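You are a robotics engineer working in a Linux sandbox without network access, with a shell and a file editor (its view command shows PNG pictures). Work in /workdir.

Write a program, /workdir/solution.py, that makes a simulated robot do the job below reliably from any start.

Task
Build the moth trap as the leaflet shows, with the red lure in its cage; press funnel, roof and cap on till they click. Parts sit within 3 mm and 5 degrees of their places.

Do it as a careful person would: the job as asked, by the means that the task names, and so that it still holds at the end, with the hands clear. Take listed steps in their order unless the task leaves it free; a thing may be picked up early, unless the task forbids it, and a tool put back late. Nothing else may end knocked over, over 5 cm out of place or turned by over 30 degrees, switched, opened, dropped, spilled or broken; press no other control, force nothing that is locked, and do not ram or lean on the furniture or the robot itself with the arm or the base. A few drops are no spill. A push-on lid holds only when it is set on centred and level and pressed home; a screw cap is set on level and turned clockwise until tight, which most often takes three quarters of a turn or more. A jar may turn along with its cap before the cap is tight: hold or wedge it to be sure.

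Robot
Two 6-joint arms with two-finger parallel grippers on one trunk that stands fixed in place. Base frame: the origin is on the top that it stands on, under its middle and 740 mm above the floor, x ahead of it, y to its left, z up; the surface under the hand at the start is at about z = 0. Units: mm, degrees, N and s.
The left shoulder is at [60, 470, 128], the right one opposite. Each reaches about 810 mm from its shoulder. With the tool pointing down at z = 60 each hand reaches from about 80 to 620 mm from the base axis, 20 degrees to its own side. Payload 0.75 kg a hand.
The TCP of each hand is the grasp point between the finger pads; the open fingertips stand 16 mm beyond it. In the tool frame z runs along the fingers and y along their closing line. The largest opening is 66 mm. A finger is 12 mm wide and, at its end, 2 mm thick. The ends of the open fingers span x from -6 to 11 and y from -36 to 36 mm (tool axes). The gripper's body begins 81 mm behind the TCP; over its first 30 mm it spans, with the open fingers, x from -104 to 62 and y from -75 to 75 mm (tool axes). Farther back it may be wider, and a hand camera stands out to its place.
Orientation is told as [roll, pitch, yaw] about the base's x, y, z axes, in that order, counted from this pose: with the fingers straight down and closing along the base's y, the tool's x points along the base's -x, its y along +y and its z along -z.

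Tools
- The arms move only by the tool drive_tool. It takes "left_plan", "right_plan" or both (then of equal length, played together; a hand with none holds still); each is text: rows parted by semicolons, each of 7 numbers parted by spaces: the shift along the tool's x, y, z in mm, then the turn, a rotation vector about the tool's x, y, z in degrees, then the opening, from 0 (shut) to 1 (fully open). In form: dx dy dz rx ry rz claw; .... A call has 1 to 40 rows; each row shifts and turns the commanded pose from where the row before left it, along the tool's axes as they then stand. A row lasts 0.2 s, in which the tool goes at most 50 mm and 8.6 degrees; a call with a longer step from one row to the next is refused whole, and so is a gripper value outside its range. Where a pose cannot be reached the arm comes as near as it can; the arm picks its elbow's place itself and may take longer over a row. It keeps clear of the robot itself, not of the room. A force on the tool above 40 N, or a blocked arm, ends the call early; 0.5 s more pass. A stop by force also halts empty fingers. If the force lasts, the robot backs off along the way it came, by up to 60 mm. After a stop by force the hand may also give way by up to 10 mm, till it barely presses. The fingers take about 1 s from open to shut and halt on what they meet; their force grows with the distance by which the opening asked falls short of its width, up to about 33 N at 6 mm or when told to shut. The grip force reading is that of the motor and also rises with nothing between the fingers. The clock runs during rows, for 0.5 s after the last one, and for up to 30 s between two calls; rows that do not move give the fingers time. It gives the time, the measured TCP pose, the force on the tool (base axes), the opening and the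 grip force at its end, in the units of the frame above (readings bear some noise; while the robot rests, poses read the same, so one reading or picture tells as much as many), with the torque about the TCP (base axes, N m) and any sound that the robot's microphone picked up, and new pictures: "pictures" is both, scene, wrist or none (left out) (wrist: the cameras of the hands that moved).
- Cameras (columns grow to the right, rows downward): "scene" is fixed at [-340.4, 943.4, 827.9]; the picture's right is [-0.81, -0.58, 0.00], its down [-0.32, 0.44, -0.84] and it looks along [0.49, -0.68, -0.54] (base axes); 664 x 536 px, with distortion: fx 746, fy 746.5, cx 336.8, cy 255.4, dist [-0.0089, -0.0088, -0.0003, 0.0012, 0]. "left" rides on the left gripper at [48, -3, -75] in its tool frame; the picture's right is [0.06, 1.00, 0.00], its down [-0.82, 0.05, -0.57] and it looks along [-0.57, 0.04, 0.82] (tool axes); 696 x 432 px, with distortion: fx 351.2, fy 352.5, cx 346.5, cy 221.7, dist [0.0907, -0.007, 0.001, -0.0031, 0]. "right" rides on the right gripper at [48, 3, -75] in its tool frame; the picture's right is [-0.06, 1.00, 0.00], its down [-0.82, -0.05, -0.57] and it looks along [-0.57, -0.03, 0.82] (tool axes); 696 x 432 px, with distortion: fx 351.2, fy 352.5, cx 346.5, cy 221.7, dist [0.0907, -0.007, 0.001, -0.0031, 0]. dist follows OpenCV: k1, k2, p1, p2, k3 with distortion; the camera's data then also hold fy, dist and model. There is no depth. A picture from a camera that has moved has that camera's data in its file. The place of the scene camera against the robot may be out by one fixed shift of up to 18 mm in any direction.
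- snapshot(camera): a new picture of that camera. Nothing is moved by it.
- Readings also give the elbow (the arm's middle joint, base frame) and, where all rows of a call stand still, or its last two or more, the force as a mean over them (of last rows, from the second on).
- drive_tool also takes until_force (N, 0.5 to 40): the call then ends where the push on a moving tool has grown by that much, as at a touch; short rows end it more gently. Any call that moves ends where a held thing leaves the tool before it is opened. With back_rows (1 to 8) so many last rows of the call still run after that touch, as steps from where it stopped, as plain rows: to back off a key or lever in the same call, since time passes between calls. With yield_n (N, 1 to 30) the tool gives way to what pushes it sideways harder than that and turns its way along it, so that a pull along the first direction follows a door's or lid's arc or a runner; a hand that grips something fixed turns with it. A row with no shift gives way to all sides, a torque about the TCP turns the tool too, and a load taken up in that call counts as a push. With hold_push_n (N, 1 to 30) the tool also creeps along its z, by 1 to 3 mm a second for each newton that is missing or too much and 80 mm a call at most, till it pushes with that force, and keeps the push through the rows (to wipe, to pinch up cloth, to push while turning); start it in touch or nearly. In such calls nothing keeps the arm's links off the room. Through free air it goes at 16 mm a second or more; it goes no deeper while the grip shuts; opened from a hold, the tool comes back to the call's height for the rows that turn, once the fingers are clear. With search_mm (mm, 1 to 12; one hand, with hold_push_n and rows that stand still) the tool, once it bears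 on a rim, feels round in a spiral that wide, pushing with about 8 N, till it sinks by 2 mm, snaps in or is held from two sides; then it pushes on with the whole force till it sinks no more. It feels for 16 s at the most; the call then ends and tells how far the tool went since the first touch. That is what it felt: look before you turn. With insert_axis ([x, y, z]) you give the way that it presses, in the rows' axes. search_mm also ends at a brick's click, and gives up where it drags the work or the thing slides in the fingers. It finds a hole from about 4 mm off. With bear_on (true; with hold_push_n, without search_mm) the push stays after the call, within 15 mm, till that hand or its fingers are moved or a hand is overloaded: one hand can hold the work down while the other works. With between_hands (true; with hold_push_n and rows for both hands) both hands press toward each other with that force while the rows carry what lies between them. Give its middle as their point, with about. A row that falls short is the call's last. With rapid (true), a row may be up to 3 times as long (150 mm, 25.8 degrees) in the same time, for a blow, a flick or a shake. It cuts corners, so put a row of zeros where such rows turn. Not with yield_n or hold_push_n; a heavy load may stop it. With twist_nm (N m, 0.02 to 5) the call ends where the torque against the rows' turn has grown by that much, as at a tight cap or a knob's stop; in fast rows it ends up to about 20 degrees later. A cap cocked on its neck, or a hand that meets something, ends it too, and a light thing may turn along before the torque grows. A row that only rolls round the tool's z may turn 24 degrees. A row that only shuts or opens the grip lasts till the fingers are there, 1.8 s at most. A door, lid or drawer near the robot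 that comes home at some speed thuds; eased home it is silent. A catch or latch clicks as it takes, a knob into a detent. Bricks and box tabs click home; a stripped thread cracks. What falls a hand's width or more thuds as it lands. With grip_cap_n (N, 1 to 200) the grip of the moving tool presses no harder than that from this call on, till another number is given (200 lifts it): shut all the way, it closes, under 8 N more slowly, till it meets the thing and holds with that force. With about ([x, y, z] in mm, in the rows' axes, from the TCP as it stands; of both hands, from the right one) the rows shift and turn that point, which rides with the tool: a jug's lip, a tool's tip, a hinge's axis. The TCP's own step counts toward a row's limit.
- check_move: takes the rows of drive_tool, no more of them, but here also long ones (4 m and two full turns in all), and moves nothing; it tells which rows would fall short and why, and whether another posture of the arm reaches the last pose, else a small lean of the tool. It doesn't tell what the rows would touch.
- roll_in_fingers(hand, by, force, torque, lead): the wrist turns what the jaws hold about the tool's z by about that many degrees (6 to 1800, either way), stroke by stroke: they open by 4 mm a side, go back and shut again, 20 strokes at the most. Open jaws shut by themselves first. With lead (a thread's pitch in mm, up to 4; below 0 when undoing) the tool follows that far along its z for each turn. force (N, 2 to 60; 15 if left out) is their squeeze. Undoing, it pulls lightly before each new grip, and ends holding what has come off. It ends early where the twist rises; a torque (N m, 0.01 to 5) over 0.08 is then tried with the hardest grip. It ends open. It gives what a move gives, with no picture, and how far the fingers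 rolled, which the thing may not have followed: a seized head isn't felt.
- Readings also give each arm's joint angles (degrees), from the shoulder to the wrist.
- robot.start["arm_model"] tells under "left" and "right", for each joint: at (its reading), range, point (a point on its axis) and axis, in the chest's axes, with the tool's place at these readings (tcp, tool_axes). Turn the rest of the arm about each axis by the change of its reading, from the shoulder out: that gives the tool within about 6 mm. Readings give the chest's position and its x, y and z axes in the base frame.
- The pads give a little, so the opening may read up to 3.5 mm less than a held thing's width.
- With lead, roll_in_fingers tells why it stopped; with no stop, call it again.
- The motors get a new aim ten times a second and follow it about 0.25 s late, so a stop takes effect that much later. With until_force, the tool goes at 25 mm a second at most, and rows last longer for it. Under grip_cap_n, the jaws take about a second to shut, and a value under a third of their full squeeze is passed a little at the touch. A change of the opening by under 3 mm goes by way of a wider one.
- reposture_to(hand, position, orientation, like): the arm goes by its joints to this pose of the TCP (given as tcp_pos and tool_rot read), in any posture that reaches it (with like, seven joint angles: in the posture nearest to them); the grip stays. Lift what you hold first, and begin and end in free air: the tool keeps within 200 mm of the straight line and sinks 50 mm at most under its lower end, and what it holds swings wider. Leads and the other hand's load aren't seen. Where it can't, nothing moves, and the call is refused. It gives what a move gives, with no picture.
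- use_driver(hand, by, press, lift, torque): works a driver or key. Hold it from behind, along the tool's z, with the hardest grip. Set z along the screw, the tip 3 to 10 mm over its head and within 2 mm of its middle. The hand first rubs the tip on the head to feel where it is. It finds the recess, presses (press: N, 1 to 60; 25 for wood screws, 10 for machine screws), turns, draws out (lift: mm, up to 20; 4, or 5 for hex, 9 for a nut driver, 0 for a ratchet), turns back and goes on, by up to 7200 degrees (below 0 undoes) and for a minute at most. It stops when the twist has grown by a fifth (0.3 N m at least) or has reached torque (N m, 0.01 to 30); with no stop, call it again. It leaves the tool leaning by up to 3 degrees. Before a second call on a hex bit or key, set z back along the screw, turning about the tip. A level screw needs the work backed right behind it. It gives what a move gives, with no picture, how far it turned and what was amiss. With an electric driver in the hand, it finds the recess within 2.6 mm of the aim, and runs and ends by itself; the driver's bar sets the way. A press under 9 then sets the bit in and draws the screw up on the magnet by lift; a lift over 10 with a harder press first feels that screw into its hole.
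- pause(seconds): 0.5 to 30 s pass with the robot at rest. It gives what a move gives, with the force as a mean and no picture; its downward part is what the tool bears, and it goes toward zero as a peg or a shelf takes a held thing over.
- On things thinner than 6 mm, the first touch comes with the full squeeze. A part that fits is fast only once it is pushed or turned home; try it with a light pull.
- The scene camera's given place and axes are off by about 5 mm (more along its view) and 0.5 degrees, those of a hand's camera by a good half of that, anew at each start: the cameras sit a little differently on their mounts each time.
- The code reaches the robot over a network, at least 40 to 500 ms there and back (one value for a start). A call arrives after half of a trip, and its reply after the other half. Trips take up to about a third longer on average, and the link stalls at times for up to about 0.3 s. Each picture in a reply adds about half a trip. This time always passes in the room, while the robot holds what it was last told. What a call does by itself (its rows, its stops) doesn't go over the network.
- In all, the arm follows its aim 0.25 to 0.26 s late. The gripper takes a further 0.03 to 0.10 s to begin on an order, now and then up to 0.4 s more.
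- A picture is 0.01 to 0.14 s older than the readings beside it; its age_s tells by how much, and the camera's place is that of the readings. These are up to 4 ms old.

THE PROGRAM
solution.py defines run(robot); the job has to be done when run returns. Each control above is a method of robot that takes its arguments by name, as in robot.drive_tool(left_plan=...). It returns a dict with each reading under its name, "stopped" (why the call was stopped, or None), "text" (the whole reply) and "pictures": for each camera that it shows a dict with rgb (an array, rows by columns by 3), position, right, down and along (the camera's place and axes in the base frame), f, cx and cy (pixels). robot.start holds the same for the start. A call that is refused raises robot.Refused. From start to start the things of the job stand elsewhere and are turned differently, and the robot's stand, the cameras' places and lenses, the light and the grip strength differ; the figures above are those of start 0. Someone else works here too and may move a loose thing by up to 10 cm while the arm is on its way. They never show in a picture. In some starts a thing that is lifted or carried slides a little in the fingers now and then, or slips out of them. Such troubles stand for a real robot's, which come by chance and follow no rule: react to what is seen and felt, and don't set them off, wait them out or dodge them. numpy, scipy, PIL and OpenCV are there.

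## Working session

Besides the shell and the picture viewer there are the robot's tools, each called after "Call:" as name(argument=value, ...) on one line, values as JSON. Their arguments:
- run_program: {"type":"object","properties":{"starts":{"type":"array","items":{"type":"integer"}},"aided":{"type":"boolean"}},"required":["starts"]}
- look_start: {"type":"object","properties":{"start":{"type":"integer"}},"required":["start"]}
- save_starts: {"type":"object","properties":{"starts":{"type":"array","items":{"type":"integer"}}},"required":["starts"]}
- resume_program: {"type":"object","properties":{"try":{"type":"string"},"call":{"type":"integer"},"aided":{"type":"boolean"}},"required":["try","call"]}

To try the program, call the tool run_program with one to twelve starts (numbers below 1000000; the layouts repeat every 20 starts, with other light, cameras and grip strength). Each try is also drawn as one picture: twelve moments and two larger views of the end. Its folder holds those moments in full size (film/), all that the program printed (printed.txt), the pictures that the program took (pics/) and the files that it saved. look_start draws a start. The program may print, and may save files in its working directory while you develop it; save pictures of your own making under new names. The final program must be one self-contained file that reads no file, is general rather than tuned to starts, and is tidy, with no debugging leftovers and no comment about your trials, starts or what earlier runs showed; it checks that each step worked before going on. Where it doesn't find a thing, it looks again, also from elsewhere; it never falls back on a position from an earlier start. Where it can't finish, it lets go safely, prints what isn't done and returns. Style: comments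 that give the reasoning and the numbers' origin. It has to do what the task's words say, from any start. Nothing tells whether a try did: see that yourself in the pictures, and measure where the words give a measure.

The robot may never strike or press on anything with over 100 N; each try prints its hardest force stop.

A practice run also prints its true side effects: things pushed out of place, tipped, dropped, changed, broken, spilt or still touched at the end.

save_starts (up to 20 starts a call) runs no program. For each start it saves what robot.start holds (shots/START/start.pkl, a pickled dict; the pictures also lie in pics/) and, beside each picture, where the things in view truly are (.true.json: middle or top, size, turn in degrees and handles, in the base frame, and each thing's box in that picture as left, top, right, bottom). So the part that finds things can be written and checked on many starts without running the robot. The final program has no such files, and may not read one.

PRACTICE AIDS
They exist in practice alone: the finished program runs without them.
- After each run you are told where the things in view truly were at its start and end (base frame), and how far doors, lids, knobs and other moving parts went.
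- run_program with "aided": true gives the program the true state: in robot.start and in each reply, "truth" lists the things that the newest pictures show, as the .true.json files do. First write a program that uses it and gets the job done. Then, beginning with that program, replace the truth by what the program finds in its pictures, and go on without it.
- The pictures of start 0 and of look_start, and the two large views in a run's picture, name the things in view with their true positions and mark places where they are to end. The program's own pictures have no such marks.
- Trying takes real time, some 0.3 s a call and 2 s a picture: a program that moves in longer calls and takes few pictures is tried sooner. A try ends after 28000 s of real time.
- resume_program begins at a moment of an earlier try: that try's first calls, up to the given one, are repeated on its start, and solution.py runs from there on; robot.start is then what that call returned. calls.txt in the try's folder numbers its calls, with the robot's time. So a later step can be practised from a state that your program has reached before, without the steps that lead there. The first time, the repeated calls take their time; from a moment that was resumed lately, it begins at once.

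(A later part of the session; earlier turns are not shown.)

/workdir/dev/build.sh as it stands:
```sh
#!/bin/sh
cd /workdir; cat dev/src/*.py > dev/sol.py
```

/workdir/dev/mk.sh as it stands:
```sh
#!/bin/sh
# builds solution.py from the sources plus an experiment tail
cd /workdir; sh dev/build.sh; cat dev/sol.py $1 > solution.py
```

```bash
cd /workdir; sed -n 300,572p dev/src/f_job.py
```

```text
            world.lost.add("pot")
        print("   doubt", round(world.doubt(name, seat.base), 2), between(ORIGIN, world.relative(name)))  # DEV
        return "pot" not in world.lost and world.doubt(name, seat.base) < 3     # dipping finds the rest

    def line_up(self, arm, name):
        """Holds the part over its seat. Returns the seat's pose on its base, and the hand's goal."""
        world, seat = self.world, SEATS[name]
        for _ in range(4):
            self.find("pot")
            turn = seating(world, arm.side, name, world.places(), world.relative(name))[1]
            if turn is None:
                raise Trouble(f"the {name} can't be brought to its seat as it is held")
            home = pose(seat.height * UP, rot(turn * UP))

            def goal(height=0):
                return raised(world.place(seat.base) @ home @ inv(world.relative(name)), height)

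            before = goal()
            if norm(between(arm.tool, goal(seat.entry + HOVER))) > 25:
                self.park(self.other(arm))
            arm.travel(goal(seat.entry + HOVER))
            if self.sight(arm, name, 1.5) and norm(between(before, goal())) < 15:
                return home, goal
            print("   again", between(before, goal()))  # DEV
        raise Trouble(f"the {name} could not be lined up with its seat")

    def enter(self, arm, name, goal):
        """Dips the part into its opening. Where it meets the rim, it looks again and tries beside that."""
        seat = SEATS[name]
        for offset in np.vstack([np.zeros((2, 3)), ring(1.1, 0, 5)[[0, 2, 4, 1, 3]]]):
            before = goal()
            arm.settle(goal(seat.entry + POISE), 2)
            if not self.sight(arm, name, 0.6) or norm(between(before, goal())) > 8:
                return False
            feet = apply(self.world.relative(name), POSTS if name == "roof" else np.zeros((1, 3)))
            arm.take_aim(pose(offset) @ goal(seat.entry), feet, 0.45)
            rim = goal(seat.entry)[2, 3]
            for depth in (5.5, 7.5, 9.5, 11.5):
                arm.dip(rim - depth)
                print("   dip", depth, round(rim - arm.tool[2, 3], 1), between(goal(), arm.tool)[:2], arm.push, arm.heard)  # DEV
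                if arm.tool[2, 3] < rim - 3 or "snap" in arm.heard:     # 3 mm is well beyond the rim's error
                    return True
                if arm.push > 2 * TOUCH:
                    break
            arm.rise(rim + POISE - arm.tool[2, 3])
        return False

    def holds_fast(self, arm, name):
        """Pulls at a part that was pressed without a click, which may come only as the push is taken off,
        or go unheard. If what it sits on doesn't stay behind, the part is fast; it is set down again."""
        world, seat, pressed, trap = self.world, SEATS[name], arm.tool, self.world.place("pot")
        arm.rise(0)
        if "snap" in arm.heard:
            return True
        catches = world.catches
        arm.rise(seat.entry + HOVER)
        if "snap" not in arm.heard:
            if (self.sight(arm, name, 1.5) and norm(between(trap, world.place("pot"))[:3]) < 15
                    and any(hand.view.verdicts.get(seat.base) in MEASURED for hand in self.arms.values())):
                print("   pull", name, False, between(trap, world.place("pot")))  # DEV
                world.catches = catches     # if anything popped, it was this part
                return False
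            world.catches += 1
        print("   pull", name, True, between(trap, world.place("pot")), world.lost)  # DEV
        world.put("pot", None, trap, spread_of(5, 1, 5))
        world.lost.discard("pot")
        arm.creep(pressed)
        return True

    def drive_home(self, arm, name, goal):
        """Presses the part till it clicks, or lowers it to where it is let go. Tells whether that worked."""
        if name in CATCHES:
            clicked = arm.press(goal(), self.world.relative(name)[:3, 3], CATCHES[name].force)
            return clicked or self.holds_fast(arm, name)
        if arm.tool[2, 3] > goal(SEATS[name].release + 2)[2, 3]:
            arm.creep(goal(SEATS[name].release))
        return True

    def insert(self, arm, name):
        """Puts the held part into its seat and lets go. Returns the seat's pose on its base."""
        seat = SEATS[name]
        for _ in range(3):
            home, goal = self.line_up(arm, name)
            arm.heard = ""
            if self.enter(arm, name, goal) and self.drive_home(arm, name, goal):
                self.let_go(arm, seat.base, home, spread_of(2, 2, 2))
                self.world.loosen("pot", spread_of(2, 1, 2))
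                return home
            print(f"The {name} did not go in.")
            arm.rise(HOVER + max(goal(seat.entry)[2, 3] - arm.tool[2, 3], 0))
        raise Trouble(f"the {name} does not go into its seat")

    def lure_shows(self, arm):
        """Whether red shows down in the cage; None if no hand gets a view into it."""
        shows = None
        for watcher in (arm, self.other(arm)):
            mouth = self.world.place("cage") @ pose(SHAPES["cage"].height * UP)
            # The lure shows from up to 28 degrees off the cage's axis.
            for tool in islice(watcher.viewpoints(mouth[:3, 3], 15, [125, 170], [84, 76, 95, 104],
                                                  [0, 50, -50, 100, -100, 155, -155]), 2):
                self.park(self.other(watcher))
                if watcher.look_from(tool):
                    bore = np.vstack([ring(radius, SHAPES["cage"].height, 4 * radius) for radius in range(1, 10)])
                    seen = watcher.view.evidence(watcher.view.project(apply(self.world.place("cage"), bore)), RED, 50)
                    print("   red", round((seen == RED).mean(), 2), round((seen >= 0).mean(), 2))  # DEV
                    if (seen == RED).mean() > 0.08:
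                        return True
                    shows = False
        return shows

    def sits(self, arm, name, home):
        """True once a picture shows the part in its seat, False if several speak against it, else None."""
        world, other, against = self.world, self.other(arm), 0
        top = apply(world.place(name), SHAPES[name].height * UP)
        views = islice(other.viewpoints(top, 90, [230, 300], [45, 33], [0, 35, -35]), 3)
        for verdicts in chain(map(Arm.look, (other, arm)), map(other.look_from, views)):
            off = between(home, world.relative(name))
            print("   seated", verdicts.get(name), off)  # DEV
            # The task's own limits; a part can't be lower than its seat, whatever a picture says.
            if verdicts.get(name) in MEASURED and max(norm(off[:2]), off[2]) < 3 and norm(off[3:5]) < 5:
                return True
            against += verdicts.get(name) in (*MEASURED, "gone")
            world.loosen(name, spread_of(2, 2, 2))
        return False if against > 1 else None

    def check(self, arm, name, home, guided):
        """Whether a part that has left the fingers is fitted.

        guided tells that the hand took it into its opening and, if it clicks, through its click.
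        That is proof enough unless the pictures speak against it. But a catch takes only in its seat,
        so a click without a pop outweighs them.
        """
        world, seat = self.world, SEATS[name]
        shows = self.lure_shows(arm) if name == "lure" else self.sits(arm, name, home)
        if name in CATCHES:
            fitted = guided and (shows is not False or "pop" not in arm.heard)
        else:
            fitted = guided if shows is None else shows
        if fitted:
            world.put(name, seat.base, home, spread_of(0.2, 0.1, 0.2))
            self.to_fit.remove(name)
        elif name == "lure" or not shows and self.other(arm).look().get(name) not in MEASURED:
            world.lose(name)
        else:
            world.put(name, None, world.place(name), spread_of(2, 2, 2), askew=True)
        return fitted

    def fit(self, name):
        world = self.world
        self.find("pot")
        for _ in range(3):
            arm = self.take(name, lambda: plan_fitting(world, name, world.places()))
            if arm:
                break
            # No hand can bring it straight to its seat: it, the trap or a neighbour has to move.
            movable = sorted(["pot", *self.to_fit],
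                             key=lambda part: norm((world.place(part) - world.place(name))[:2, 3]))
            if not any(self.rearrange(part, [name]) for part in movable):
                break
        if not arm:
            raise Trouble(f"there is no way to bring the {name} to its seat")
        home = self.insert(arm, name)
        if not self.check(arm, name, home, True):
            raise Trouble(f"the {name} is not in its seat")

    def all_clicked(self):
        return self.world.catches >= sum(name not in self.to_fit for name in CATCHES)

    def mend(self):
        """A pop tells that a catch has opened, but not which. It takes again only under a direct push,
        so the fitted parts are pressed in turn till one clicks."""
        for name in (*CATCHES, "funnel"):   # a push on the others may in turn open the weakest
            if self.all_clicked() or name in self.to_fit:
                continue
            self.inspect("roof" if "roof" not in self.to_fit else "funnel")
            side, tool = plan_push(self.world, name) or (None, None)
            print("   mend", name, side, side and round(tilt(tool @ pose(turn=FINGERS_DOWN))))  # DEV
            if side:
                arm, on_part = self.arms[side], inv(self.world.place(name)) @ tool
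                self.park(self.other(arm))
                arm.travel(backed_off(tool))
                arm.look()
                arm.set_claw(0)
                tool, arm.heard = self.world.place(name) @ on_part, ""
                arm.settle(raised(tool, 8), 2)
                arm.press(tool, TIP, CATCHES[name].force)
                arm.rise(8)
                arm.move(backed_off(tool))
                self.park(arm)

    def after_slip(self, arm):
        """A part that slips out over its seat may stay on the trap, or even fall into place."""
        world, name, home = self.world, arm.held, None
        if name == self.to_fit[0]:
            seat = SEATS[name]
            over = inv(world.place(seat.base)) @ world.place(name)
            if norm(over[:2, 3]) < 30:
                home = pose(seat.height * UP, rot(bearing(over[:3, 0]) * UP))
                world.put(name, seat.base, home, spread_of(6, 5, 5))
        if home is None:
            world.lose(name)
        arm.set_claw(OPENING)
        arm.rise(HOVER)
        if home is None:
            arm.look()
        else:
            self.check(arm, name, home, "snap" in arm.heard)

    def recover(self):
        """Empties the hands after a step that failed."""
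        for arm in self.arms.values():
            if arm.slipped:
                self.after_slip(arm)
            elif arm.held:
                self.put_down(arm, self.stands(arm.held, arm.side))
        self.park()

    def abandon(self):
        """Where a load can't be taken to a free spot, it is lowered onto whatever is under it."""
        for arm in self.arms.values():
            if arm.held:
                start = arm.tool
                for drop in np.arange(8, start[2, 3], 8):
                    if arm.push < TOUCH:
                        arm.creep(raised(start, -drop))
                self.let_go(arm, None, self.world.place(arm.held), spread_of(20, 1, 20))
        self.park()

    def assemble(self):
        if self.world.leaflet is None:
            self.survey()
        self.recover()
        for name in SHAPES:     # a small part that went astray may lie under a large one, so it waits
            if name not in SMALL or name not in self.world.parent:
                self.find(name)
        if len(self.to_fit) == len(SEATS):
            self.rearrange("pot", self.to_fit, gain=4)
        self.mend()
        while self.to_fit:
            print("STEP", self.to_fit[0])  # DEV
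            self.fit(self.to_fit[0])
            self.mend()
        self.park()

    def tries(self, step, count):
        """Repeats a step that meets trouble. Tells whether it got through."""
        while count > 0:
            try:
                step()
                return True
            except Missing as trouble:
                print(f"Giving up: {trouble}.")
                break
            except Exception as trouble:    # a refused call or a failed fit must not leave a part in the air either
                print(f"Trouble: {trouble}.")
                count -= 3 if isinstance(trouble, Knock) else 1     # knocking again and again would do harm
                if not isinstance(trouble, Trouble): import traceback; print('BUG', traceback.format_exc())  # DEV
        return False

    def build(self):
        if not self.tries(self.assemble, 10):
            self.tries(self.recover, 3)
            self.tries(self.abandon, 2)
        if self.to_fit:
            print(f"Not done: {', '.join(self.to_fit)} not fitted.")
        if not self.all_clicked():
            print("Not done: a catch has opened and does not take again.")
        elif not self.to_fit:
            print("The trap is built.")


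def run(robot):
    Job(robot).build()
```

```bash
cd /workdir; cat dev/src/e_plan.py
```

```text
# ----------------------------------------------------------------------------
# How the parts are held and where they go
# ----------------------------------------------------------------------------

# The spot that the pads pinch: its distance from the part's axis, its height and the part's width there;
# and how far the fingertips reach past it. The pot is taken by its rim, the funnel by a post, the roof
# by its boss and the cage by its collar.
Hold = namedtuple("Hold", "radius height width depth")
HOLDS = {"pot": Hold(63, 98, 4.4, 10), "funnel": Hold(POST_CIRCLE, 58, 12, 10), "roof": Hold(0, 26.5, 42, 5),
         "cage": Hold(0, 41, 31, 11), "lure": Hold(0, 18, 13, 5), "cap": Hold(0, 17, 42, 9)}

# In the leaflet's order: what a part sits on and how high; how far above that it enters its tight fit;
# and how far above that it is let go, as the fingers can't follow. Parts that click go all the way.
Seat = namedtuple("Seat", "base height entry release")
SEATS = {"funnel": Seat("pot", 97, 8, 0), "roof": Seat("funnel", 78, 9.5, 0),
         "cage": Seat("roof", 0, 40, 16), "lure": Seat("cage", 2, 51, 46), "cap": Seat("roof", 32, 10, 0)}

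# The parts that click, the weakest catch first: the most force to use, twice what it should take or more,
# and a spot (distance from the axis, height) on which fingertips can press the fitted part.
Catch = namedtuple("Catch", "force radius height")
CATCHES = {"funnel": Catch(18, 56, 35.5), "roof": Catch(22, 40, 17.3), "cap": Catch(26, 0, 25.5)}
HOVER = 30.0        # the height over a part or its entry from which the hand comes straight down
RELEASE = 14.0      # by how much the fingers open to let go

Grasp = namedtuple("Grasp", "cost side tool opening")
WORST_GRASP = 20    # the cost of a wrist that is far turned both at the table and at the seat


def awkwardness(side, tool):
    """Zero for a hand that leans away from its shoulder by 20 degrees, which suits both the table
    and the top of the trap; it grows with a turned wrist and a stretched elbow."""
    joints = inverse(side, tool)
    if not within_range(joints, 4):
        return np.inf
    easy = tool_pose(tool[:3, 3], radial(side, tool[:3, 3]), 20)
    turn = rotvec(easy[:3, :3].T @ tool[:3, :3])
    return norm(turn * [1 / 15, 1 / 12, 1 / 40]) + max(50 - joints[2], 0) / 10


def tightness(clearance, least, ample):
    return np.inf if clearance < least else 4 * max(ample - clearance, 0) / (ample - least)


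def grips(name, place):
    """Tool poses that hold the part. The gripper's body clears the table at leans of -40 to 50 degrees."""
    hold, toppled = HOLDS[name], name in SMALL and tilt(place) > 45
    pad = TIP - hold.depth * UP
    turns = bearing(place[:3, 2]) + np.array([0, 180]) if toppled and tilt(place) < 135 else np.arange(0, 360, 15)
    for turn, lean in grid(turns, np.arange(-10 if tilt(place) < 10 else -40, 51, 10)):
        tool = tool_pose([0, 0, 0], turn, lean)
        if not toppled:
            tool = pose(turn=place[:3, :3]) @ tool
        # Rim and posts are pinched from inside and outside, so that the pads bear the overhang.
        for angle in (turn + 90, turn - 90) if hold.radius else (0,):
            if name == "funnel":
                if abs(wrap(angle - 45, 90)) > 30:
                    continue
                angle -= wrap(angle - 45, 90)
            tool[:3, 3] = apply(place, hold.radius * outward(angle) + hold.height * UP) - tool[:3, :3] @ pad
            lowest = (apply(tool, FINGER[:, :3])[:, 2] - FINGER[:, 3]).min()
            yield raised(tool, max(1 - lowest, 0))


def best_grasp(world, name, places, afterward):
    """The best way to take a part, or None; afterward(side, tool) is the cost of what follows."""
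    def repeats(side, tool):    # a grasp is needed again only if it has failed, so others gain on it
        return sum(norm(between(earlier, tool)) < 20 for earlier in world.grasps[side])

    options = sorted(((awkwardness(side, tool) + 2 * repeats(side, tool), side, tool)
                      for tool in grips(name, places[name]) for side in SIDES), key=lambda option: option[0])
    rest = {other: place for other, place in places.items() if other != name}
    rooms = {side: Room(world, side, rest, alone=True) for side in SIDES}
    best, later = Grasp(WORST_GRASP, None, None, 0), {}
    for cost, side, tool in options:
        if cost > best.cost:
            break
        # Grasps that differ only by a turn about the part's axis lead on alike, but for the roof.
        held = inv(tool) @ places[name]
        kind = (side, *np.round(held[:3, 2:].ravel(), 1), round(held[1, 0], 2) * (name == "roof"))
        for opening in sorted({OPENING, min(HOLDS[name].width + 18, OPENING)}, reverse=True):
            total = cost + (opening < OPENING) + later.get(kind, 0)
            free = np.inf
            for height in (0, HOVER, 2 * HOVER):
                if total + tightness(free, 3, 18) < best.cost:
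                    # The table's height is known best: 3 mm over it do as well as 18 from the rest.
                    free = min(free, rooms[side].clearance(raised(tool, height), opening, floor=-15))
            total += tightness(free, 3, 18)
            way_in = (inv(places[name]) @ raised(tool, height) for height in (0, 12, 25, 45))
            if total < best.cost and all(SHAPES[name].distance(moved(at, hand_balls(opening))) > 0.5 for at in way_in):
                if kind not in later:
                    later[kind] = afterward(side, tool)
                    total += later[kind]
                if total < best.cost:
                    best = Grasp(total, side, tool, opening)
    return best if best.side else None


def best_turn_at(room, name, goal, held, heights, four_ways=False):
    """Cost and turn about the goal's axis with which the hand best brings a part there.

    held is the part's pose in the tool frame; the hand must be free at both heights over the goal.
    """
    options = []
    # One of the free turns lays the fingers' closing line along the goal's y, which is level.
    for turn in range(0, 360, 90) if four_ways else np.arange(90, 450, 15) - bearing(held[1, :3]):
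        tools = [raised(goal @ pose(turn=rot(turn * UP)), height) @ inv(held) for height in heights]
        options.append((max(awkwardness(room.side, tool) for tool in tools), turn, tools))
    best, width = (np.inf, None), HOLDS[name].width
    for cost, turn, (low, high) in sorted(options, key=lambda option: option[0]):
        if cost >= best[0]:
            break
        cost += tightness(room.clearance(high, width), 5, 15) + tightness(
            min(room.clearance(low, gap, floor=-2) for gap in (width, width + RELEASE)), 0.5, 3)
        if cost < best[0]:
            best = cost, turn
    return best


def seating(world, side, name, places, held, spare=0):
    """Cost and turn for putting a held part in its seat, with spare mm of reach left over it.

    The roof fits in four turns only.
    """
    seat = SEATS[name]
    room = Room(world, side, {other: place for other, place in places.items() if other != name}, alone=True)
    return best_turn_at(room, name, places[seat.base] @ pose(seat.height * UP), held,
                        (seat.release, seat.entry + HOVER + spare), name == "roof")


def plan_fitting(world, name, places):
    """The best grasp with which a part can go straight into its seat, or None.

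    It will hang a few millimetres and degrees otherwise than planned, which may take up 10 mm of reach.
    """
    return best_grasp(world, name, places, lambda side, tool: seating(
        world, side, name, places, inv(tool) @ places[name], spare=10)[0])


def plan_push(world, name):
    """Side and tool pose with which shut fingers bear on a fitted part, or None.

    They point toward its axis, so leaning they also reach under the roof.
    """
    catch, options = CATCHES[name], []
    for side in SIDES:
        room = Room(world, side, alone=True)
        for heading, lean in grid(range(0, 360, 10), range(0, 71, 10)):
            tool = tool_pose([0, 0, 0], heading, lean)
            spot = apply(world.place(name), catch.height * UP) - catch.radius * outward(heading)
            tool = pose(spot - apply(tool, TIP + 4 * X_AXIS * (lean > 0))) @ tool     # the tips' lower corner
            if awkwardness(side, tool) < 10:
                free = min(room.clearance(at, 0) for at in (raised(tool, 8), backed_off(tool)))
                options.append((awkwardness(side, tool) + tightness(free, 4, 10), side, tool))
    cost, side, tool = min(options, key=lambda option: option[0], default=(np.inf, None, None))
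    return (side, tool) if cost < np.inf else None


def backed_off(tool):
    return raised(tool, 8) @ pose(-50 * UP)


def can_grip(world, name, places):
    return best_grasp(world, name, places, lambda side, tool: 0) is not None


def cost_of_rest(world, names, places):
    """Of fitting these parts one after the other, with the trap growing where it stands."""
    places, total = dict(places), 0
    for name in names:
        grasp = plan_fitting(world, name, places)
        if grasp is None and not can_grip(world, name, places):
            return np.inf
        places[name] = places[SEATS[name].base] @ pose(SEATS[name].height * UP)
        if grasp is None:       # putting it down to take it anew counts as twice the worst grasp
            total += 2 * WORST_GRASP
        else:                   # near the end of its reach of 810 mm, the other hand gets no close view of the seat
            total += grasp.cost + max(norm(places[name][:3, 3] - SHOULDER[other_side(grasp.side)]) - 760, 0) / 40
    return total


def elbow_room(world, spot, radius, places):
    """How far a disc on the table stands from the other things."""
    room = Room(world, SIDES[0], {}, alone=True)
    fixed = room.distance(np.array([[*spot, 0, radius]]), floor=-np.inf)
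    return min([fixed] + [norm(apply(place, SHAPES[name].middle)[:2] - spot) - radius - SHAPES[name].radius
                          for name, place in places.items()])
```

```bash
cd /workdir; sh dev/mk.sh dev/xdev.py; wc -l solution.py; cat dev/xdev.py | head -80
```

```text
2339 solution.py


import sys; sys.path.insert(0,'/workdir/dev')
from rec import Rec
_run=run
def run(robot):
    import traceback
    robot=Rec(robot,globals())
    try: _run(robot)
    except Exception as e:
        print('  '+traceback.format_exc().replace('\n','\n  '));robot.short.insert(0,'CRASH '+repr(e)[:100])
    finally: robot.finish()
```

Call:
run_program(starts=[183,184,185,186,187,188,189,190,191,192,193,194], aided=true)

```text
start 183: the program ran to its end; ended at 423 s after 216 calls; force stops 0; side effects: none; picture: runs/072_start183/film.png
truly, at the start (base frame, mm): trap pot middle [103.0, 143.0, 53.0], turned -11.0 degrees; lure cage middle [377.0, 104.0, 27.0], turned 26.0 degrees; moth lure middle [351.0, -56.0, 11.0], turned -100.0 degrees; trap funnel middle [323.0, 358.0, 44.0], turned -77.0 degrees; trap roof middle [393.0, -280.0, 20.0], turned 132.0 degrees; trap cap middle [278.0, 2.0, 13.0], turned -3.0 degrees; trap leaflet middle [598.0, 362.0, 133.0], turned -92.0 degrees
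truly, at the end (base frame, mm): trap pot middle [102.0, 142.0, 53.0], turned -11.0 degrees; trap funnel middle [102.0, 142.0, 141.0], turned -138.0 degrees; trap roof middle [102.0, 142.0, 195.0], turned -138.0 degrees; trap cap middle [102.0, 142.0, 220.0], turned -19.0 degrees
[c216] The trap is built.

start 184: the program ran to its end; ended at 570 s after 260 calls; force stops 0; side effects: none; picture: runs/072_start184/film.png
truly, at the start (base frame, mm): trap pot middle [159.0, 134.0, 53.0], turned 8.0 degrees; lure cage middle [221.0, -49.0, 27.0], turned -54.0 degrees; moth lure middle [376.0, 37.0, 11.0], turned -32.0 degrees; trap funnel middle [237.0, 340.0, 44.0], turned 120.0 degrees; trap roof middle [309.0, -203.0, 20.0], turned 144.0 degrees; trap cap middle [309.0, 171.0, 13.0], turned -166.0 degrees; trap leaflet middle [551.0, 349.0, 133.0], turned -88.0 degrees
truly, at the end (base frame, mm): trap pot middle [157.0, 132.0, 53.0], turned 9.0 degrees; trap funnel middle [157.0, 132.0, 141.0], turned 81.0 degrees; trap roof middle [157.0, 132.0, 195.0], turned -99.0 degrees; trap cap middle [157.0, 132.0, 220.0], turned 110.0 degrees; trap leaflet middle [551.0, 349.0, 133.0], turned -88.0 degrees
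[c72] Trouble: the roof slipped out of the fingers.
[c90] Trouble: the roof slipped out of the fingers.
[c260] The trap is built.

start 185: the program ran to its end; ended at 392 s after 237 calls; force stops 0; side effects: none; picture: runs/072_start185/film.png
truly, at the start (base frame, mm): trap pot middle [194.0, 127.0, 53.0], turned 70.0 degrees; lure cage middle [432.0, -29.0, 27.0], turned -79.0 degrees; moth lure middle [314.0, 143.0, 11.0], turned 113.0 degrees; trap funnel middle [258.0, 355.0, 44.0], turned 166.0 degrees; trap roof middle [321.0, -245.0, 20.0], turned 94.0 degrees; trap cap middle [73.0, -84.0, 13.0], turned 130.0 degrees; trap leaflet middle [513.0, 324.0, 133.0], turned -96.0 degrees
truly, at the end (base frame, mm): trap pot middle [257.0, -7.0, 53.0], turned 74.0 degrees; trap funnel middle [257.0, -7.0, 141.0], turned 136.0 degrees; trap roof middle [257.0, -7.0, 195.0], turned 136.0 degrees; trap cap middle [257.0, -7.0, 220.0], turned 69.0 degrees; trap leaflet middle [513.0, 324.0, 133.0], turned -96.0 degrees
[c237] The trap is built.

start 186: the program ran to its end; ended at 354 s after 194 calls; force stops 0; side effects: none; picture: runs/072_start186/film.png
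truly, at the start (base frame, mm): trap pot middle [349.0, 143.0, 53.0], turned -110.0 degrees; lure cage middle [198.0, 143.0, 27.0], turned 45.0 degrees; moth lure middle [16.0, 117.0, 11.0], turned 51.0 degrees; trap funnel middle [272.0, 391.0, 44.0], turned 127.0 degrees; trap roof middle [259.0, -247.0, 20.0], turned -27.0 degrees; trap cap middle [205.0, -32.0, 13.0], turned -6.0 degrees; trap leaflet middle [567.0, 374.0, 133.0], turned -90.0 degrees
truly, at the end (base frame, mm): trap pot middle [351.0, 142.0, 53.0], turned -114.0 degrees; trap funnel middle [351.0, 142.0, 141.0], turned 91.0 degrees; trap roof middle [351.0, 142.0, 195.0], turned 1.0 degrees; trap cap middle [351.0, 142.0, 220.0], turned 26.0 degrees
[c194] The trap is built.

start 187: the program ran to its end; ended at 396 s after 226 calls; force stops 0; side effects: none; picture: runs/072_start187/film.png
truly, at the start (base frame, mm): trap pot middle [345.0, 125.0, 53.0], turned 100.0 degrees; lure cage middle [281.0, -82.0, 27.0], turned -41.0 degrees; moth lure middle [173.0, 120.0, 11.0], turned -80.0 degrees; trap funnel middle [376.0, 349.0, 44.0], turned -114.0 degrees; trap roof middle [428.0, -105.0, 20.0], turned -129.0 degrees; trap cap middle [490.0, 112.0, 13.0], turned 178.0 degrees; trap leaflet middle [624.0, 419.0, 133.0], turned -88.0 degrees
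truly, at the end (base frame, mm): trap pot middle [346.0, 126.0, 53.0], turned 101.0 degrees; trap funnel middle [346.0, 126.0, 141.0], turned -133.0 degrees; trap roof middle [346.0, 126.0, 195.0], turned -133.0 degrees; trap cap middle [346.0, 126.0, 220.0], turned 147.0 degrees
[c74] Trouble: the roof slipped out of the fingers.
[c226] The trap is built.

start 188: the program ran to its end; ended at 414 s after 205 calls; force stops 0; side effects: none; picture: runs/072_start188/film.png
truly, at the start (base frame, mm): trap pot middle [157.0, 47.0, 53.0], turned 106.0 degrees; lure cage middle [111.0, -193.0, 27.0], turned 136.0 degrees; moth lure middle [386.0, 93.0, 11.0], turned -18.0 degrees; trap funnel middle [219.0, 245.0, 44.0], turned -69.0 degrees; trap roof middle [303.0, -225.0, 20.0], turned -103.0 degrees; trap cap middle [286.0, 22.0, 13.0], turned 99.0 degrees; trap leaflet middle [546.0, 188.0, 133.0], turned -86.0 degrees
truly, at the end (base frame, mm): trap pot middle [159.0, 48.0, 53.0], turned 106.0 degrees; trap funnel middle [159.0, 48.0, 141.0], turned -91.0 degrees; trap roof middle [159.0, 48.0, 195.0], turned -91.0 degrees; trap cap middle [159.0, 48.0, 220.0], turned 33.0 degrees
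[c205] The trap is built.

start 189: the program ran to its end; ended at 493 s after 259 calls; force stops 0; side effects: none; picture: runs/072_start189/film.png
truly, at the start (base frame, mm): trap pot middle [405.0, 82.0, 53.0], turned -109.0 degrees; moth lure middle [272.0, 33.0, 11.0], turned -96.0 degrees; trap funnel middle [296.0, 339.0, 44.0], turned 2.0 degrees; trap roof middle [466.0, -220.0, 20.0], turned -77.0 degrees; trap cap middle [379.0, -47.0, 13.0], turned 101.0 degrees; trap leaflet middle [609.0, 317.0, 133.0], turned -88.0 degrees
truly, at the end (base frame, mm): trap pot middle [160.0, 16.0, 53.0], turned -123.0 degrees; trap funnel middle [160.0, 16.0, 141.0], turned -44.0 degrees; trap roof middle [160.0, 16.0, 195.0], turned -44.0 degrees; trap cap middle [160.0, 16.0, 220.0], turned 89.0 degrees
[c117] The roof did not go in.
[c259] The trap is built.

start 190: the program ran to its end; ended at 473 s after 281 calls; force stops 0; side effects: none; picture: runs/072_start190/film.png
truly, at the start (base frame, mm): trap pot middle [193.0, 132.0, 53.0], turned 84.0 degrees; lure cage middle [143.0, 7.0, 27.0], turned -148.0 degrees; moth lure middle [151.0, 232.0, 11.0], turned 0.0 degrees; trap funnel middle [3.0, 261.0, 44.0], turned -100.0 degrees; trap roof middle [125.0, -169.0, 20.0], turned -124.0 degrees; trap cap middle [316.0, 92.0, 13.0], turned -30.0 degrees; trap leaflet middle [453.0, 400.0, 133.0], turned -88.0 degrees
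truly, at the end (base frame, mm): trap pot middle [340.0, -76.0, 53.0], turned 53.0 degrees; trap funnel middle [340.0, -76.0, 141.0], turned -62.0 degrees; trap roof middle [340.0, -76.0, 195.0], turned -152.0 degrees; trap cap middle [340.0, -76.0, 220.0], turned 11.0 degrees; trap leaflet middle [453.0, 400.0, 133.0], turned -88.0 degrees
[c64] Trouble: the funnel slipped out of the fingers.
[c281] The trap is built.

start 191: the program ran to its end; ended at 451 s after 237 calls; force stops 0; side effects: none; picture: runs/072_start191/film.png
truly, at the start (base frame, mm): trap pot middle [204.0, 45.0, 53.0], turned 180.0 degrees; lure cage middle [287.0, -85.0, 27.0], turned -91.0 degrees; moth lure middle [162.0, 188.0, 11.0], turned -169.0 degrees; trap funnel middle [175.0, 284.0, 44.0], turned 85.0 degrees; trap roof middle [161.0, -214.0, 20.0], turned -166.0 degrees; trap cap middle [403.0, 11.0, 13.0], turned -79.0 degrees; trap leaflet middle [550.0, 287.0, 133.0], turned -92.0 degrees
truly, at the end (base frame, mm): trap pot middle [205.0, 47.0, 53.0], turned 179.0 degrees; lure cage middle [205.0, 46.0, 202.0], turned -129.0 degrees; trap funnel middle [205.0, 47.0, 141.0], turned 69.0 degrees; trap roof middle [205.0, 47.0, 195.0], turned 158.0 degrees; trap cap middle [205.0, 47.0, 220.0], turned -103.0 degrees; trap leaflet middle [550.0, 287.0, 133.0], turned -92.0 degrees
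[c66] Trouble: the roof slipped out of the fingers.
[c189] The fingers missed the cap.
[c237] The trap is built.

start 192: the program ran to its end; ended at 642 s after 292 calls; force stops 2, the hardest at 48 N; side effects: none; picture: runs/072_start192/film.png
truly, at the start (base frame, mm): trap pot middle [368.0, 396.0, 53.0], turned -60.0 degrees; lure cage middle [265.0, 201.0, 27.0], turned 148.0 degrees; moth lure middle [275.0, -13.0, 11.0], turned 49.0 degrees; trap funnel middle [81.0, 248.0, 44.0], turned 109.0 degrees; trap roof middle [484.0, -55.0, 20.0], turned 123.0 degrees; trap cap middle [180.0, 106.0, 13.0], turned 174.0 degrees; trap leaflet middle [600.0, 392.0, 133.0], turned -91.0 degrees
truly, at the end (base frame, mm): trap pot middle [402.0, 134.0, 53.0], turned -65.0 degrees; trap funnel middle [402.0, 134.0, 141.0], turned 123.0 degrees; trap roof middle [402.0, 134.0, 195.0], turned 123.0 degrees; trap cap middle [402.0, 134.0, 220.0], turned -146.0 degrees
[c33] Trouble: the pot slipped out of the fingers.
[c45] ! c45 t116 stopped in row 4 (left hand): the force on the tool passed its limit at 48 N (the readings are from after the sto
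[c45] Trouble: the left arm was stopped (stopped in row 4 (left hand): the force on the tool passed its limit at 48 N (the reading
[c54] ! c54 t160 stopped in row 5 (left hand): the force on the tool passed its limit at 48 N (the readings are from after the sto
[c54] Trouble: the left arm was stopped (stopped in row 5 (left hand): the force on the tool passed its limit at 48 N (the reading

start 193: the program ran to its end; ended at 484 s after 239 calls; force stops 0; side effects: none; picture: runs/072_start193/film.png
truly, at the start (base frame, mm): trap pot middle [318.0, -2.0, 53.0], turned 59.0 degrees; lure cage middle [133.0, 53.0, 27.0], turned -137.0 degrees; moth lure middle [109.0, -44.0, 11.0], turned 82.0 degrees; trap funnel middle [-53.0, 182.0, 44.0], turned 8.0 degrees; trap roof middle [39.0, -181.0, 20.0], turned -118.0 degrees; trap cap middle [226.0, -242.0, 13.0], turned 33.0 degrees; trap leaflet middle [329.0, 379.0, 133.0], turned -93.0 degrees
truly, at the end (base frame, mm): trap pot middle [315.0, -1.0, 53.0], turned 58.0 degrees; trap funnel middle [315.0, -1.0, 141.0], turned 72.0 degrees; trap roof middle [315.0, -1.0, 195.0], turned -108.0 degrees; trap cap middle [315.0, -1.0, 220.0], turned 28.0 degrees; trap leaflet middle [329.0, 379.0, 133.0], turned -93.0 degrees
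[c239] The trap is built.

start 194: the program ran to its end; ended at 547 s after 320 calls; force stops 0; side effects: none; picture: runs/072_start194/film.png
truly, at the start (base frame, mm): trap pot middle [213.0, -8.0, 53.0], turned -167.0 degrees; lure cage middle [207.0, 105.0, 27.0], turned -20.0 degrees; moth lure middle [430.0, 189.0, 11.0], turned -90.0 degrees; trap funnel middle [254.0, 293.0, 44.0], turned -69.0 degrees; trap roof middle [412.0, -234.0, 20.0], turned 135.0 degrees; trap cap middle [392.0, -77.0, 13.0], turned 143.0 degrees; trap leaflet middle [559.0, 378.0, 133.0], turned -87.0 degrees
truly, at the end (base frame, mm): trap pot middle [210.0, -58.0, 53.0], turned -174.0 degrees; trap funnel middle [210.0, -58.0, 141.0], turned -94.0 degrees; trap roof middle [210.0, -58.0, 195.0], turned 176.0 degrees; trap cap middle [210.0, -58.0, 220.0], turned 153.0 degrees; trap leaflet middle [559.0, 378.0, 133.0], turned -87.0 degrees
[c116] Trouble: the cage slipped out of the fingers.
[c140] Trouble: the pot slipped out of the fingers.
[c158] Trouble: the cage slipped out of the fingers.
[c178] Trouble: the cage slipped out of the fingers.
[c320] The trap is built.
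```

```bash
cd /workdir; sed -n 1,150p runs/072_start192/log.txt | cut -c1-260; ls runs/072_start192 runs/072_start192/pics | head -60
```

```text
  #0 c0 t0 scene funnel:m(-8,1,-0) roof:m(-7,0,0) cap:m(-8,1,-0) cage:m(-7,1,-1) lure:m(-7,0,-0)
  #1 c0 t0 left pot:m(-0,12,-1)
  #2 c0 t0 right
  #3 c4 t10 right roof:s(1,-3,0) cap:s(0,-2,-0) lure:s(2,-3,-0)
  #4 c6 t15 right funnel:s(1,-2,-0) roof:s(3,-2,0) cap:s(2,-1,-0) cage:s(3,-2,-1)
  #5 c8 t21 right roof:s(5,-0,0)
  #6 c10 t26 right roof:s(4,1,0) lure:s(5,1,-0)
  #7 c12 t30 left roof:s(5,2,-0) lure:s(5,2,-0)
  #8 c14 t34 left funnel:s(2,2,-0) roof:s(3,3,-0) cap:s(2,3,-0) cage:s(3,3,-1)
  #9 c16 t40 left pot:s(2,3,-0) roof:s(4,3,-0)
  #10 c18 t45 left pot:s(3,3,-0) roof:s(4,3,-0) cap:s(2,2,-0) cage:s(3,3,-1) lure:s(4,2,-0)
  #11 c19 t45 scene pot:s(3,3,-0) funnel:s(2,1,-0) cap:s(2,2,-0) cage:s(3,2,-1)
   rearrange pot 24.1 10.9 [160. -20.  -0.] [0. 0. 1.]
   plan pot (0.2, 'left', 20, 0, 66.0)
  #12 c21 t55 left pot:s(3,3,-0)
   settle 0 [-0.6 -1.7  1.1  0.4 -0.3 -0.3] 0.7
  #13 c23 t57 left pot:s(3,4,-0)
   settle 1 [-1.1  0.2 -1.1  0.1  0.2 -0.1] 0.2
  #14 c26 t61 left pot:s(3,4,-0)
   settle 0 [ 1.  -0.   0.7 -0.1 -0.3 -0.2] 1.9
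   grip True [-1.   0.  -0.7  0.1  0.3  0.2] 1.9
  #15 c31 t68 left pot:m(-20,-0,20)
  #16 c32 t68 left pot:s(-20,0,20)
! c33 t74 stopped in row 19 (left hand): the held thing left the tool thud left [391.6, 259.6, 205.3] 0.0
Trouble: the pot slipped out of the fingers.
  #17 c36 t78 left roof:s(4,3,-0)
  #18 c38 t82 scene pot:m(1,3,1) funnel:s(2,1,-0) cap:s(2,2,-0) cage:s(3,3,-1)
   rearrange pot 79.8 7.4 [400. 140.  -0.] [0. 0. 1.]
  #19 c40 t103 left pot:s(1,3,1)
   plan pot (6.0, 'left', 77, 82, 66.0)
  #20 c42 t111 left pot:s(2,3,1) roof:s(4,3,-0) cage:s(3,3,-1) lure:s(4,2,-0)
   settle 0 [ -0.6   5.2 -10.8   2.3   0.1   1. ] 28.0
  #21 c44 t113 left pot:s(1,5,1) roof:s(4,3,-0) cage:s(3,3,-1)
! c45 t116 stopped in row 4 (left hand): the force on the tool passed its limit at 48 N (the readings are from after the stop) None left [267.5, 544.3, 176.0] 60.3
Trouble: the left arm was stopped (stopped in row 4 (left hand): the force on the tool passed its limit at 48 N (the readings are from after the stop); the commanded pose is now the measured one).
   rearrange pot 79.9 7.4 [400. 140.  -0.] [0. 0. 1.]
  #22 c49 t147 left pot:s(3,3,1)
   plan pot (6.2, 'left', 82, 82, 66.0)
  #23 c51 t155 left pot:s(3,5,1) roof:s(4,3,-0)
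   settle 0 [-2.5 -6.3 -6.   0.8  1.4 -1.9] 19.4
  #24 c53 t158 left pot:s(2,5,1) roof:s(4,3,-0)
! c54 t160 stopped in row 5 (left hand): the force on the tool passed its limit at 48 N (the readings are from after the stop) None left [251.0, 563.9, 170.1] 56.7
Trouble: the left arm was stopped (stopped in row 5 (left hand): the force on the tool passed its limit at 48 N (the readings are from after the stop); the commanded pose is now the measured one).
   rearrange pot 80.0 7.4 [400. 140.  -0.] [0. 0. 1.]
  #25 c58 t192 left pot:s(1,4,1)
   plan pot (6.4, 'left', 49, 82, 66.0)
  #26 c60 t200 left pot:s(1,3,1)
   settle 0 [-1.4 -1.4  1.5  0.3  0.6 -0.7] 0.8
  #27 c62 t203 left pot:s(1,3,1)
   settle 1 [-0.9 -1.4 -0.9 -0.2  0.3 -0.3] -1.6
  #28 c65 t206 left pot:s(1,3,1)
   settle 0 [-0.5  0.3 -0.7  0.3 -0.  -0.1] 1.6
   grip True [ 0.5 -0.3  0.7 -0.3  0.   0.1] 1.6
  #29 c70 t214 left pot:t(3,5,1)
  #30 c71 t214 left pot:s(-3,4,10)
  #31 c74 t228 left pot:s(-5,9,4)
   settle 1 [ 1.  -0.2  1.2 -0.3 -0.   0.2] -0.5
   put 3 [1.7 0.8 2.6 0.  0.3 0.5] 11.6
  #32 c82 t240 left pot:s(1,4,-0)
STEP funnel
   plan funnel (0.6, 'left', 20, 0, 66.0)
  #33 c84 t245 left funnel:g(-53,-20,-0) cap:s(1,3,-0) cage:s(1,4,-1) lure:s(3,3,-0)
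  #34 c87 t251 scene pot:s(2,4,-0) funnel:m(-0,3,-0) cap:s(1,3,-0) cage:s(1,4,-1)
  #35 c89 t254 left pot:s(2,4,-0) funnel:s(0,3,-0) roof:s(2,4,-0) cap:s(1,3,-0) cage:s(1,4,-1) lure:s(2,3,-0)
   plan funnel (0.9, 'left', 20, 0, 66.0)
  #36 c91 t258 left pot:s(2,4,-0) funnel:s(-0,3,-0) roof:s(2,4,-0) cap:s(1,3,-0) lure:s(2,3,-0)
   settle 1 [-0.5  1.9 -2.4  0.6 -0.  -0.3] -1.0
  #37 c94 t262 left pot:s(2,4,-0) funnel:s(-0,3,-0) roof:s(2,4,-0) cap:s(1,3,-0) lure:s(2,3,-0)
   settle 0 [-0.7 -1.5  2.  -0.7 -0.1  0.1] 2.2
  #38 c96 t265 left pot:s(2,3,-0) funnel:s(-0,3,-0) roof:s(2,4,-0) cap:s(1,3,-0) lure:s(2,3,-0)
   settle 2 [-0.1  0.3  0.3  0.1  0.  -0.1] 0.0
   grip True [ 0.1 -0.3 -0.3 -0.1 -0.   0.1] 0.0
  #39 c103 t274 left funnel:s(-0,4,0) lure:s(2,3,-0)
  #40 c105 t282 left funnel:s(1,4,1) roof:s(2,4,-0)
  #41 c107 t289 right pot:s(2,4,-0) funnel:s(2,4,1) cap:s(1,3,-0) cage:s(1,4,-1)
  #42 c110 t300 right pot:s(2,4,-0) funnel:s(2,4,1) roof:s(3,5,-0)
   doubt 0.45 [  48.8   49.    52.4 -101.5 -130.3   15.6]
   settle 0 [ 1.5 -0.8  1.4  0.1 -0.   0.4] 0.5
  #43 c112 t303 left funnel:s(2,5,1) roof:s(3,5,-0)
  #44 c113 t303 right pot:s(1,4,-0) funnel:s(2,5,1) roof:s(3,5,-0)
  #45 c116 t314 right pot:s(2,4,-0) funnel:s(2,4,1) cap:s(1,3,-0) cage:s(2,4,-1)
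   doubt 0.41 [  48.9   48.9   52.4 -101.5 -130.3   15.4]
   settle 0 [-0.4 -0.4  1.4 -0.2 -0.1  0.3] -0.3
   aim 2 0.44 -3.8
   dip 5.5 6.0 [-0.7 -1.1] -1.4 
  ! c120 t321 None snap left [392.4, 78.6, 162.3] 11.0
   press 0 [-0.8 -1.3  0.7 -0.   0.3  0.2] [2.8, -3.1, 2.0] snap
  #46 c125 t328 right pot:s(2,5,-0) funnel:s(2,4,1) cap:s(1,3,-0) cage:s(2,4,-1)
   seated seen [ 0.1 -0.6  0.8  0.2 -0.1  0.1]
STEP roof
   plan roof (np.float64(4.7), 'left', 40, 0, 66.0)
  #47 c128 t341 left roof:s(3,5,-0)
   settle 2 [ 0.3  0.9  0.5 -0.2  0.1 -0. ] -1.6
  #48 c132 t346 left roof:s(3,5,-0)
   settle 0 [-0.2 -0.6 -2.4  0.3  0.2 -0.1] 1.1
  #49 c134 t348 left roof:s(3,5,-0)
   settle 1 [-0.8 -0.5 -0.7 -0.2  0.1 -0. ] 0.7
   grip True [ 0.6  0.2  0.1  0.1 -0.   0. ] 3.7
  #50 c141 t358 left roof:s(3,5,-0)
  #51 c143 t366 left roof:s(2,5,1)
  #52 c145 t372 right funnel:s(2,4,-0) roof:s(2,4,-0)
  #53 c147 t375 right funnel:s(2,4,-0) roof:s(2,4,-0)
   doubt 0.57 [  21.5    0.1   32.5  -54.3 -131.    19.7]
   settle 1 [ 0.3  0.  -0.  -0.2  0.1 -0. ] 1.5
  #54 c150 t379 left roof:s(2,4,-0)
  #55 c151 t379 right funnel:s(2,5,-0) roof:s(2,4,0)
  #56 c153 t382 right funnel:s(2,5,-0) roof:s(2,4,-1)
   doubt 0.51 [  21.6    0.2   32.4  -54.3 -131.    19.7]
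   aim 2 0.45 -3.8
   dip 5.5 5.6 [ 1.8 -2.7] -1.1 
   press 0 [ 1.3 -2.1  1.2  0.  -0.   0. ] [3.5, -4.1, -0.5] 
   press 1 [ 0.4 -0.7  1.2 -0.3 -0.3  0.1] [2.0, -3.9, 1.7] 
   press 2 [-0.2 -0.3  1.4 -0.4 -0.3 -0.2] [3.0, -3.6, 4.1] 
   press 3 [-0.2 -0.3  1.3 -0.4 -0.4 -0.2] [2.9, -3.4, 5.1] 
  ! c161 t393 None snap left [399.3, 143.2, 208.1] 41.3
   press 4 [-0.8  1.2  0.2 -0.2 -0.3  0. ] [2.2, -3.0, 3.9] snap
  #57 c166 t400 right funnel:s(2,4,-0) roof:s(2,5,0)
   seated seen [ 0.1  0.4  0.   0.1 -0.1 -0.2]
STEP cage
   plan cage (1.7, 'left', 30, 0, 66.0)
  #58 c169 t413 left pot:t(2,4,-0) funnel:s(2,5,-0) cage:t(2,4,-1)
  #59 c172 t417 left funnel:s(2,5,-0) roof:s(2,5,0) cap:s(1,3,-0) cage:s(1,4,-1)
   plan cage (2.4, 'left', 30, 0, 66.0)
  #60 c174 t422 left pot:t(2,5,-0) funnel:s(2,5,-0) cage:s(2,4,-1)
   settle 0 [-0.6  0.5  1.  -0.2 -0.1 -0.3] 0.8
  #61 c176 t425 left pot:t(2,5,-0) funnel:s(2,5,-0) cage:s(2,4,-1)
   settle 3 [-0.3 -2.3  0.8 -0.1 -0.1 -0.1] -0.1
  #62 c181 t431 left pot:t(2,5,-0) cage:s(2,4,-1)
   settle 3 [-1.7 -0.2 -0.1  0.  -0.2 -0.1] -0.3
   grip True [ 1.7  0.2  0.1 -0.   0.2  0.1] -0.3
  #63 c189 t442 left pot:s(1,5,-0) funnel:s(1,5,-0) cage:s(2,4,-0)
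  #64 c191 t449 left roof:s(2,5,0) cage:s(3,5,-0)
  #65 c193 t457 right roof:s(2,5,0) cage:s(2,5,0)
   doubt 0.41 [  25.6    1.9   38.1  -21.9 -149.4    9.4]
   settle 1 [ 0.8  1.  -1.6  0.2  0.4  0.1] -1.7
  #66 c196 t460 left roof:s(2,5,0) cage:s(2,5,-0)
  #67 c197 t460 right roof:s(2,5,0) cage:s(2,5,0)
   doubt 0.35 [  25.9    2.1   38.   -22.1 -149.5    9.6]
   aim 6 0.64 -5.2
   dip 5.5 4.3 [ 1.2 -1.3] 1.2 
  #68 c210 t480 right roof:s(2,5,0) cage:s(2,5,-1)
   seated seen [-0.6 -0.2 -0.4 -1.3  0.7 -0. ]
STEP lure
   plan lure (0.3, 'left', 20, 0, 66.0)
  #69 c213 t493 left lure:s(3,3,-0)
   settle 1 [-1.2  0.6  0.9  0.1  0.  -0.2] -2.4
  #70 c216 t496 left lure:s(3,3,-0)
   settle 0 [-1.3  0.6  1.2 -0.1 -0.1 -0.2] 1.8
  #71 c218 t498 left lure:s(3,3,-0)
   settle 0 [-0.4 -0.1 -0.6 -0.1 -0.  -0.1] 1.2
runs/072_start192:
calls.txt
film
film.png
log.txt
moves.txt
pics
printed.txt
solution.py
w

runs/072_start192/pics:
000_left.json
000_left.png
000_right.json
000_right.png
000_scene.json
000_scene.png
005_right.json
005_right.png
007_right.json
007_right.png
011_right.json
011_right.png
013_right.json
013_right.png
016_left.json
016_left.png
019_left.json
019_left.png
022_left.json
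022_left.png
024_left.json
024_left.png
026_scene.json
026_scene.png
029_left.json
029_left.png
031_left.json
031_left.png
035_left.json
035_left.png
041_left.json
041_left.png
042_left.json
042_left.png
047_left.json
047_left.png
050_scene.json
050_scene.png
053_left.json
053_left.png
056_left.json
056_left.png
058_left.json
058_left.png
065_left.json
065_left.png
068_left.json
068_left.png
```

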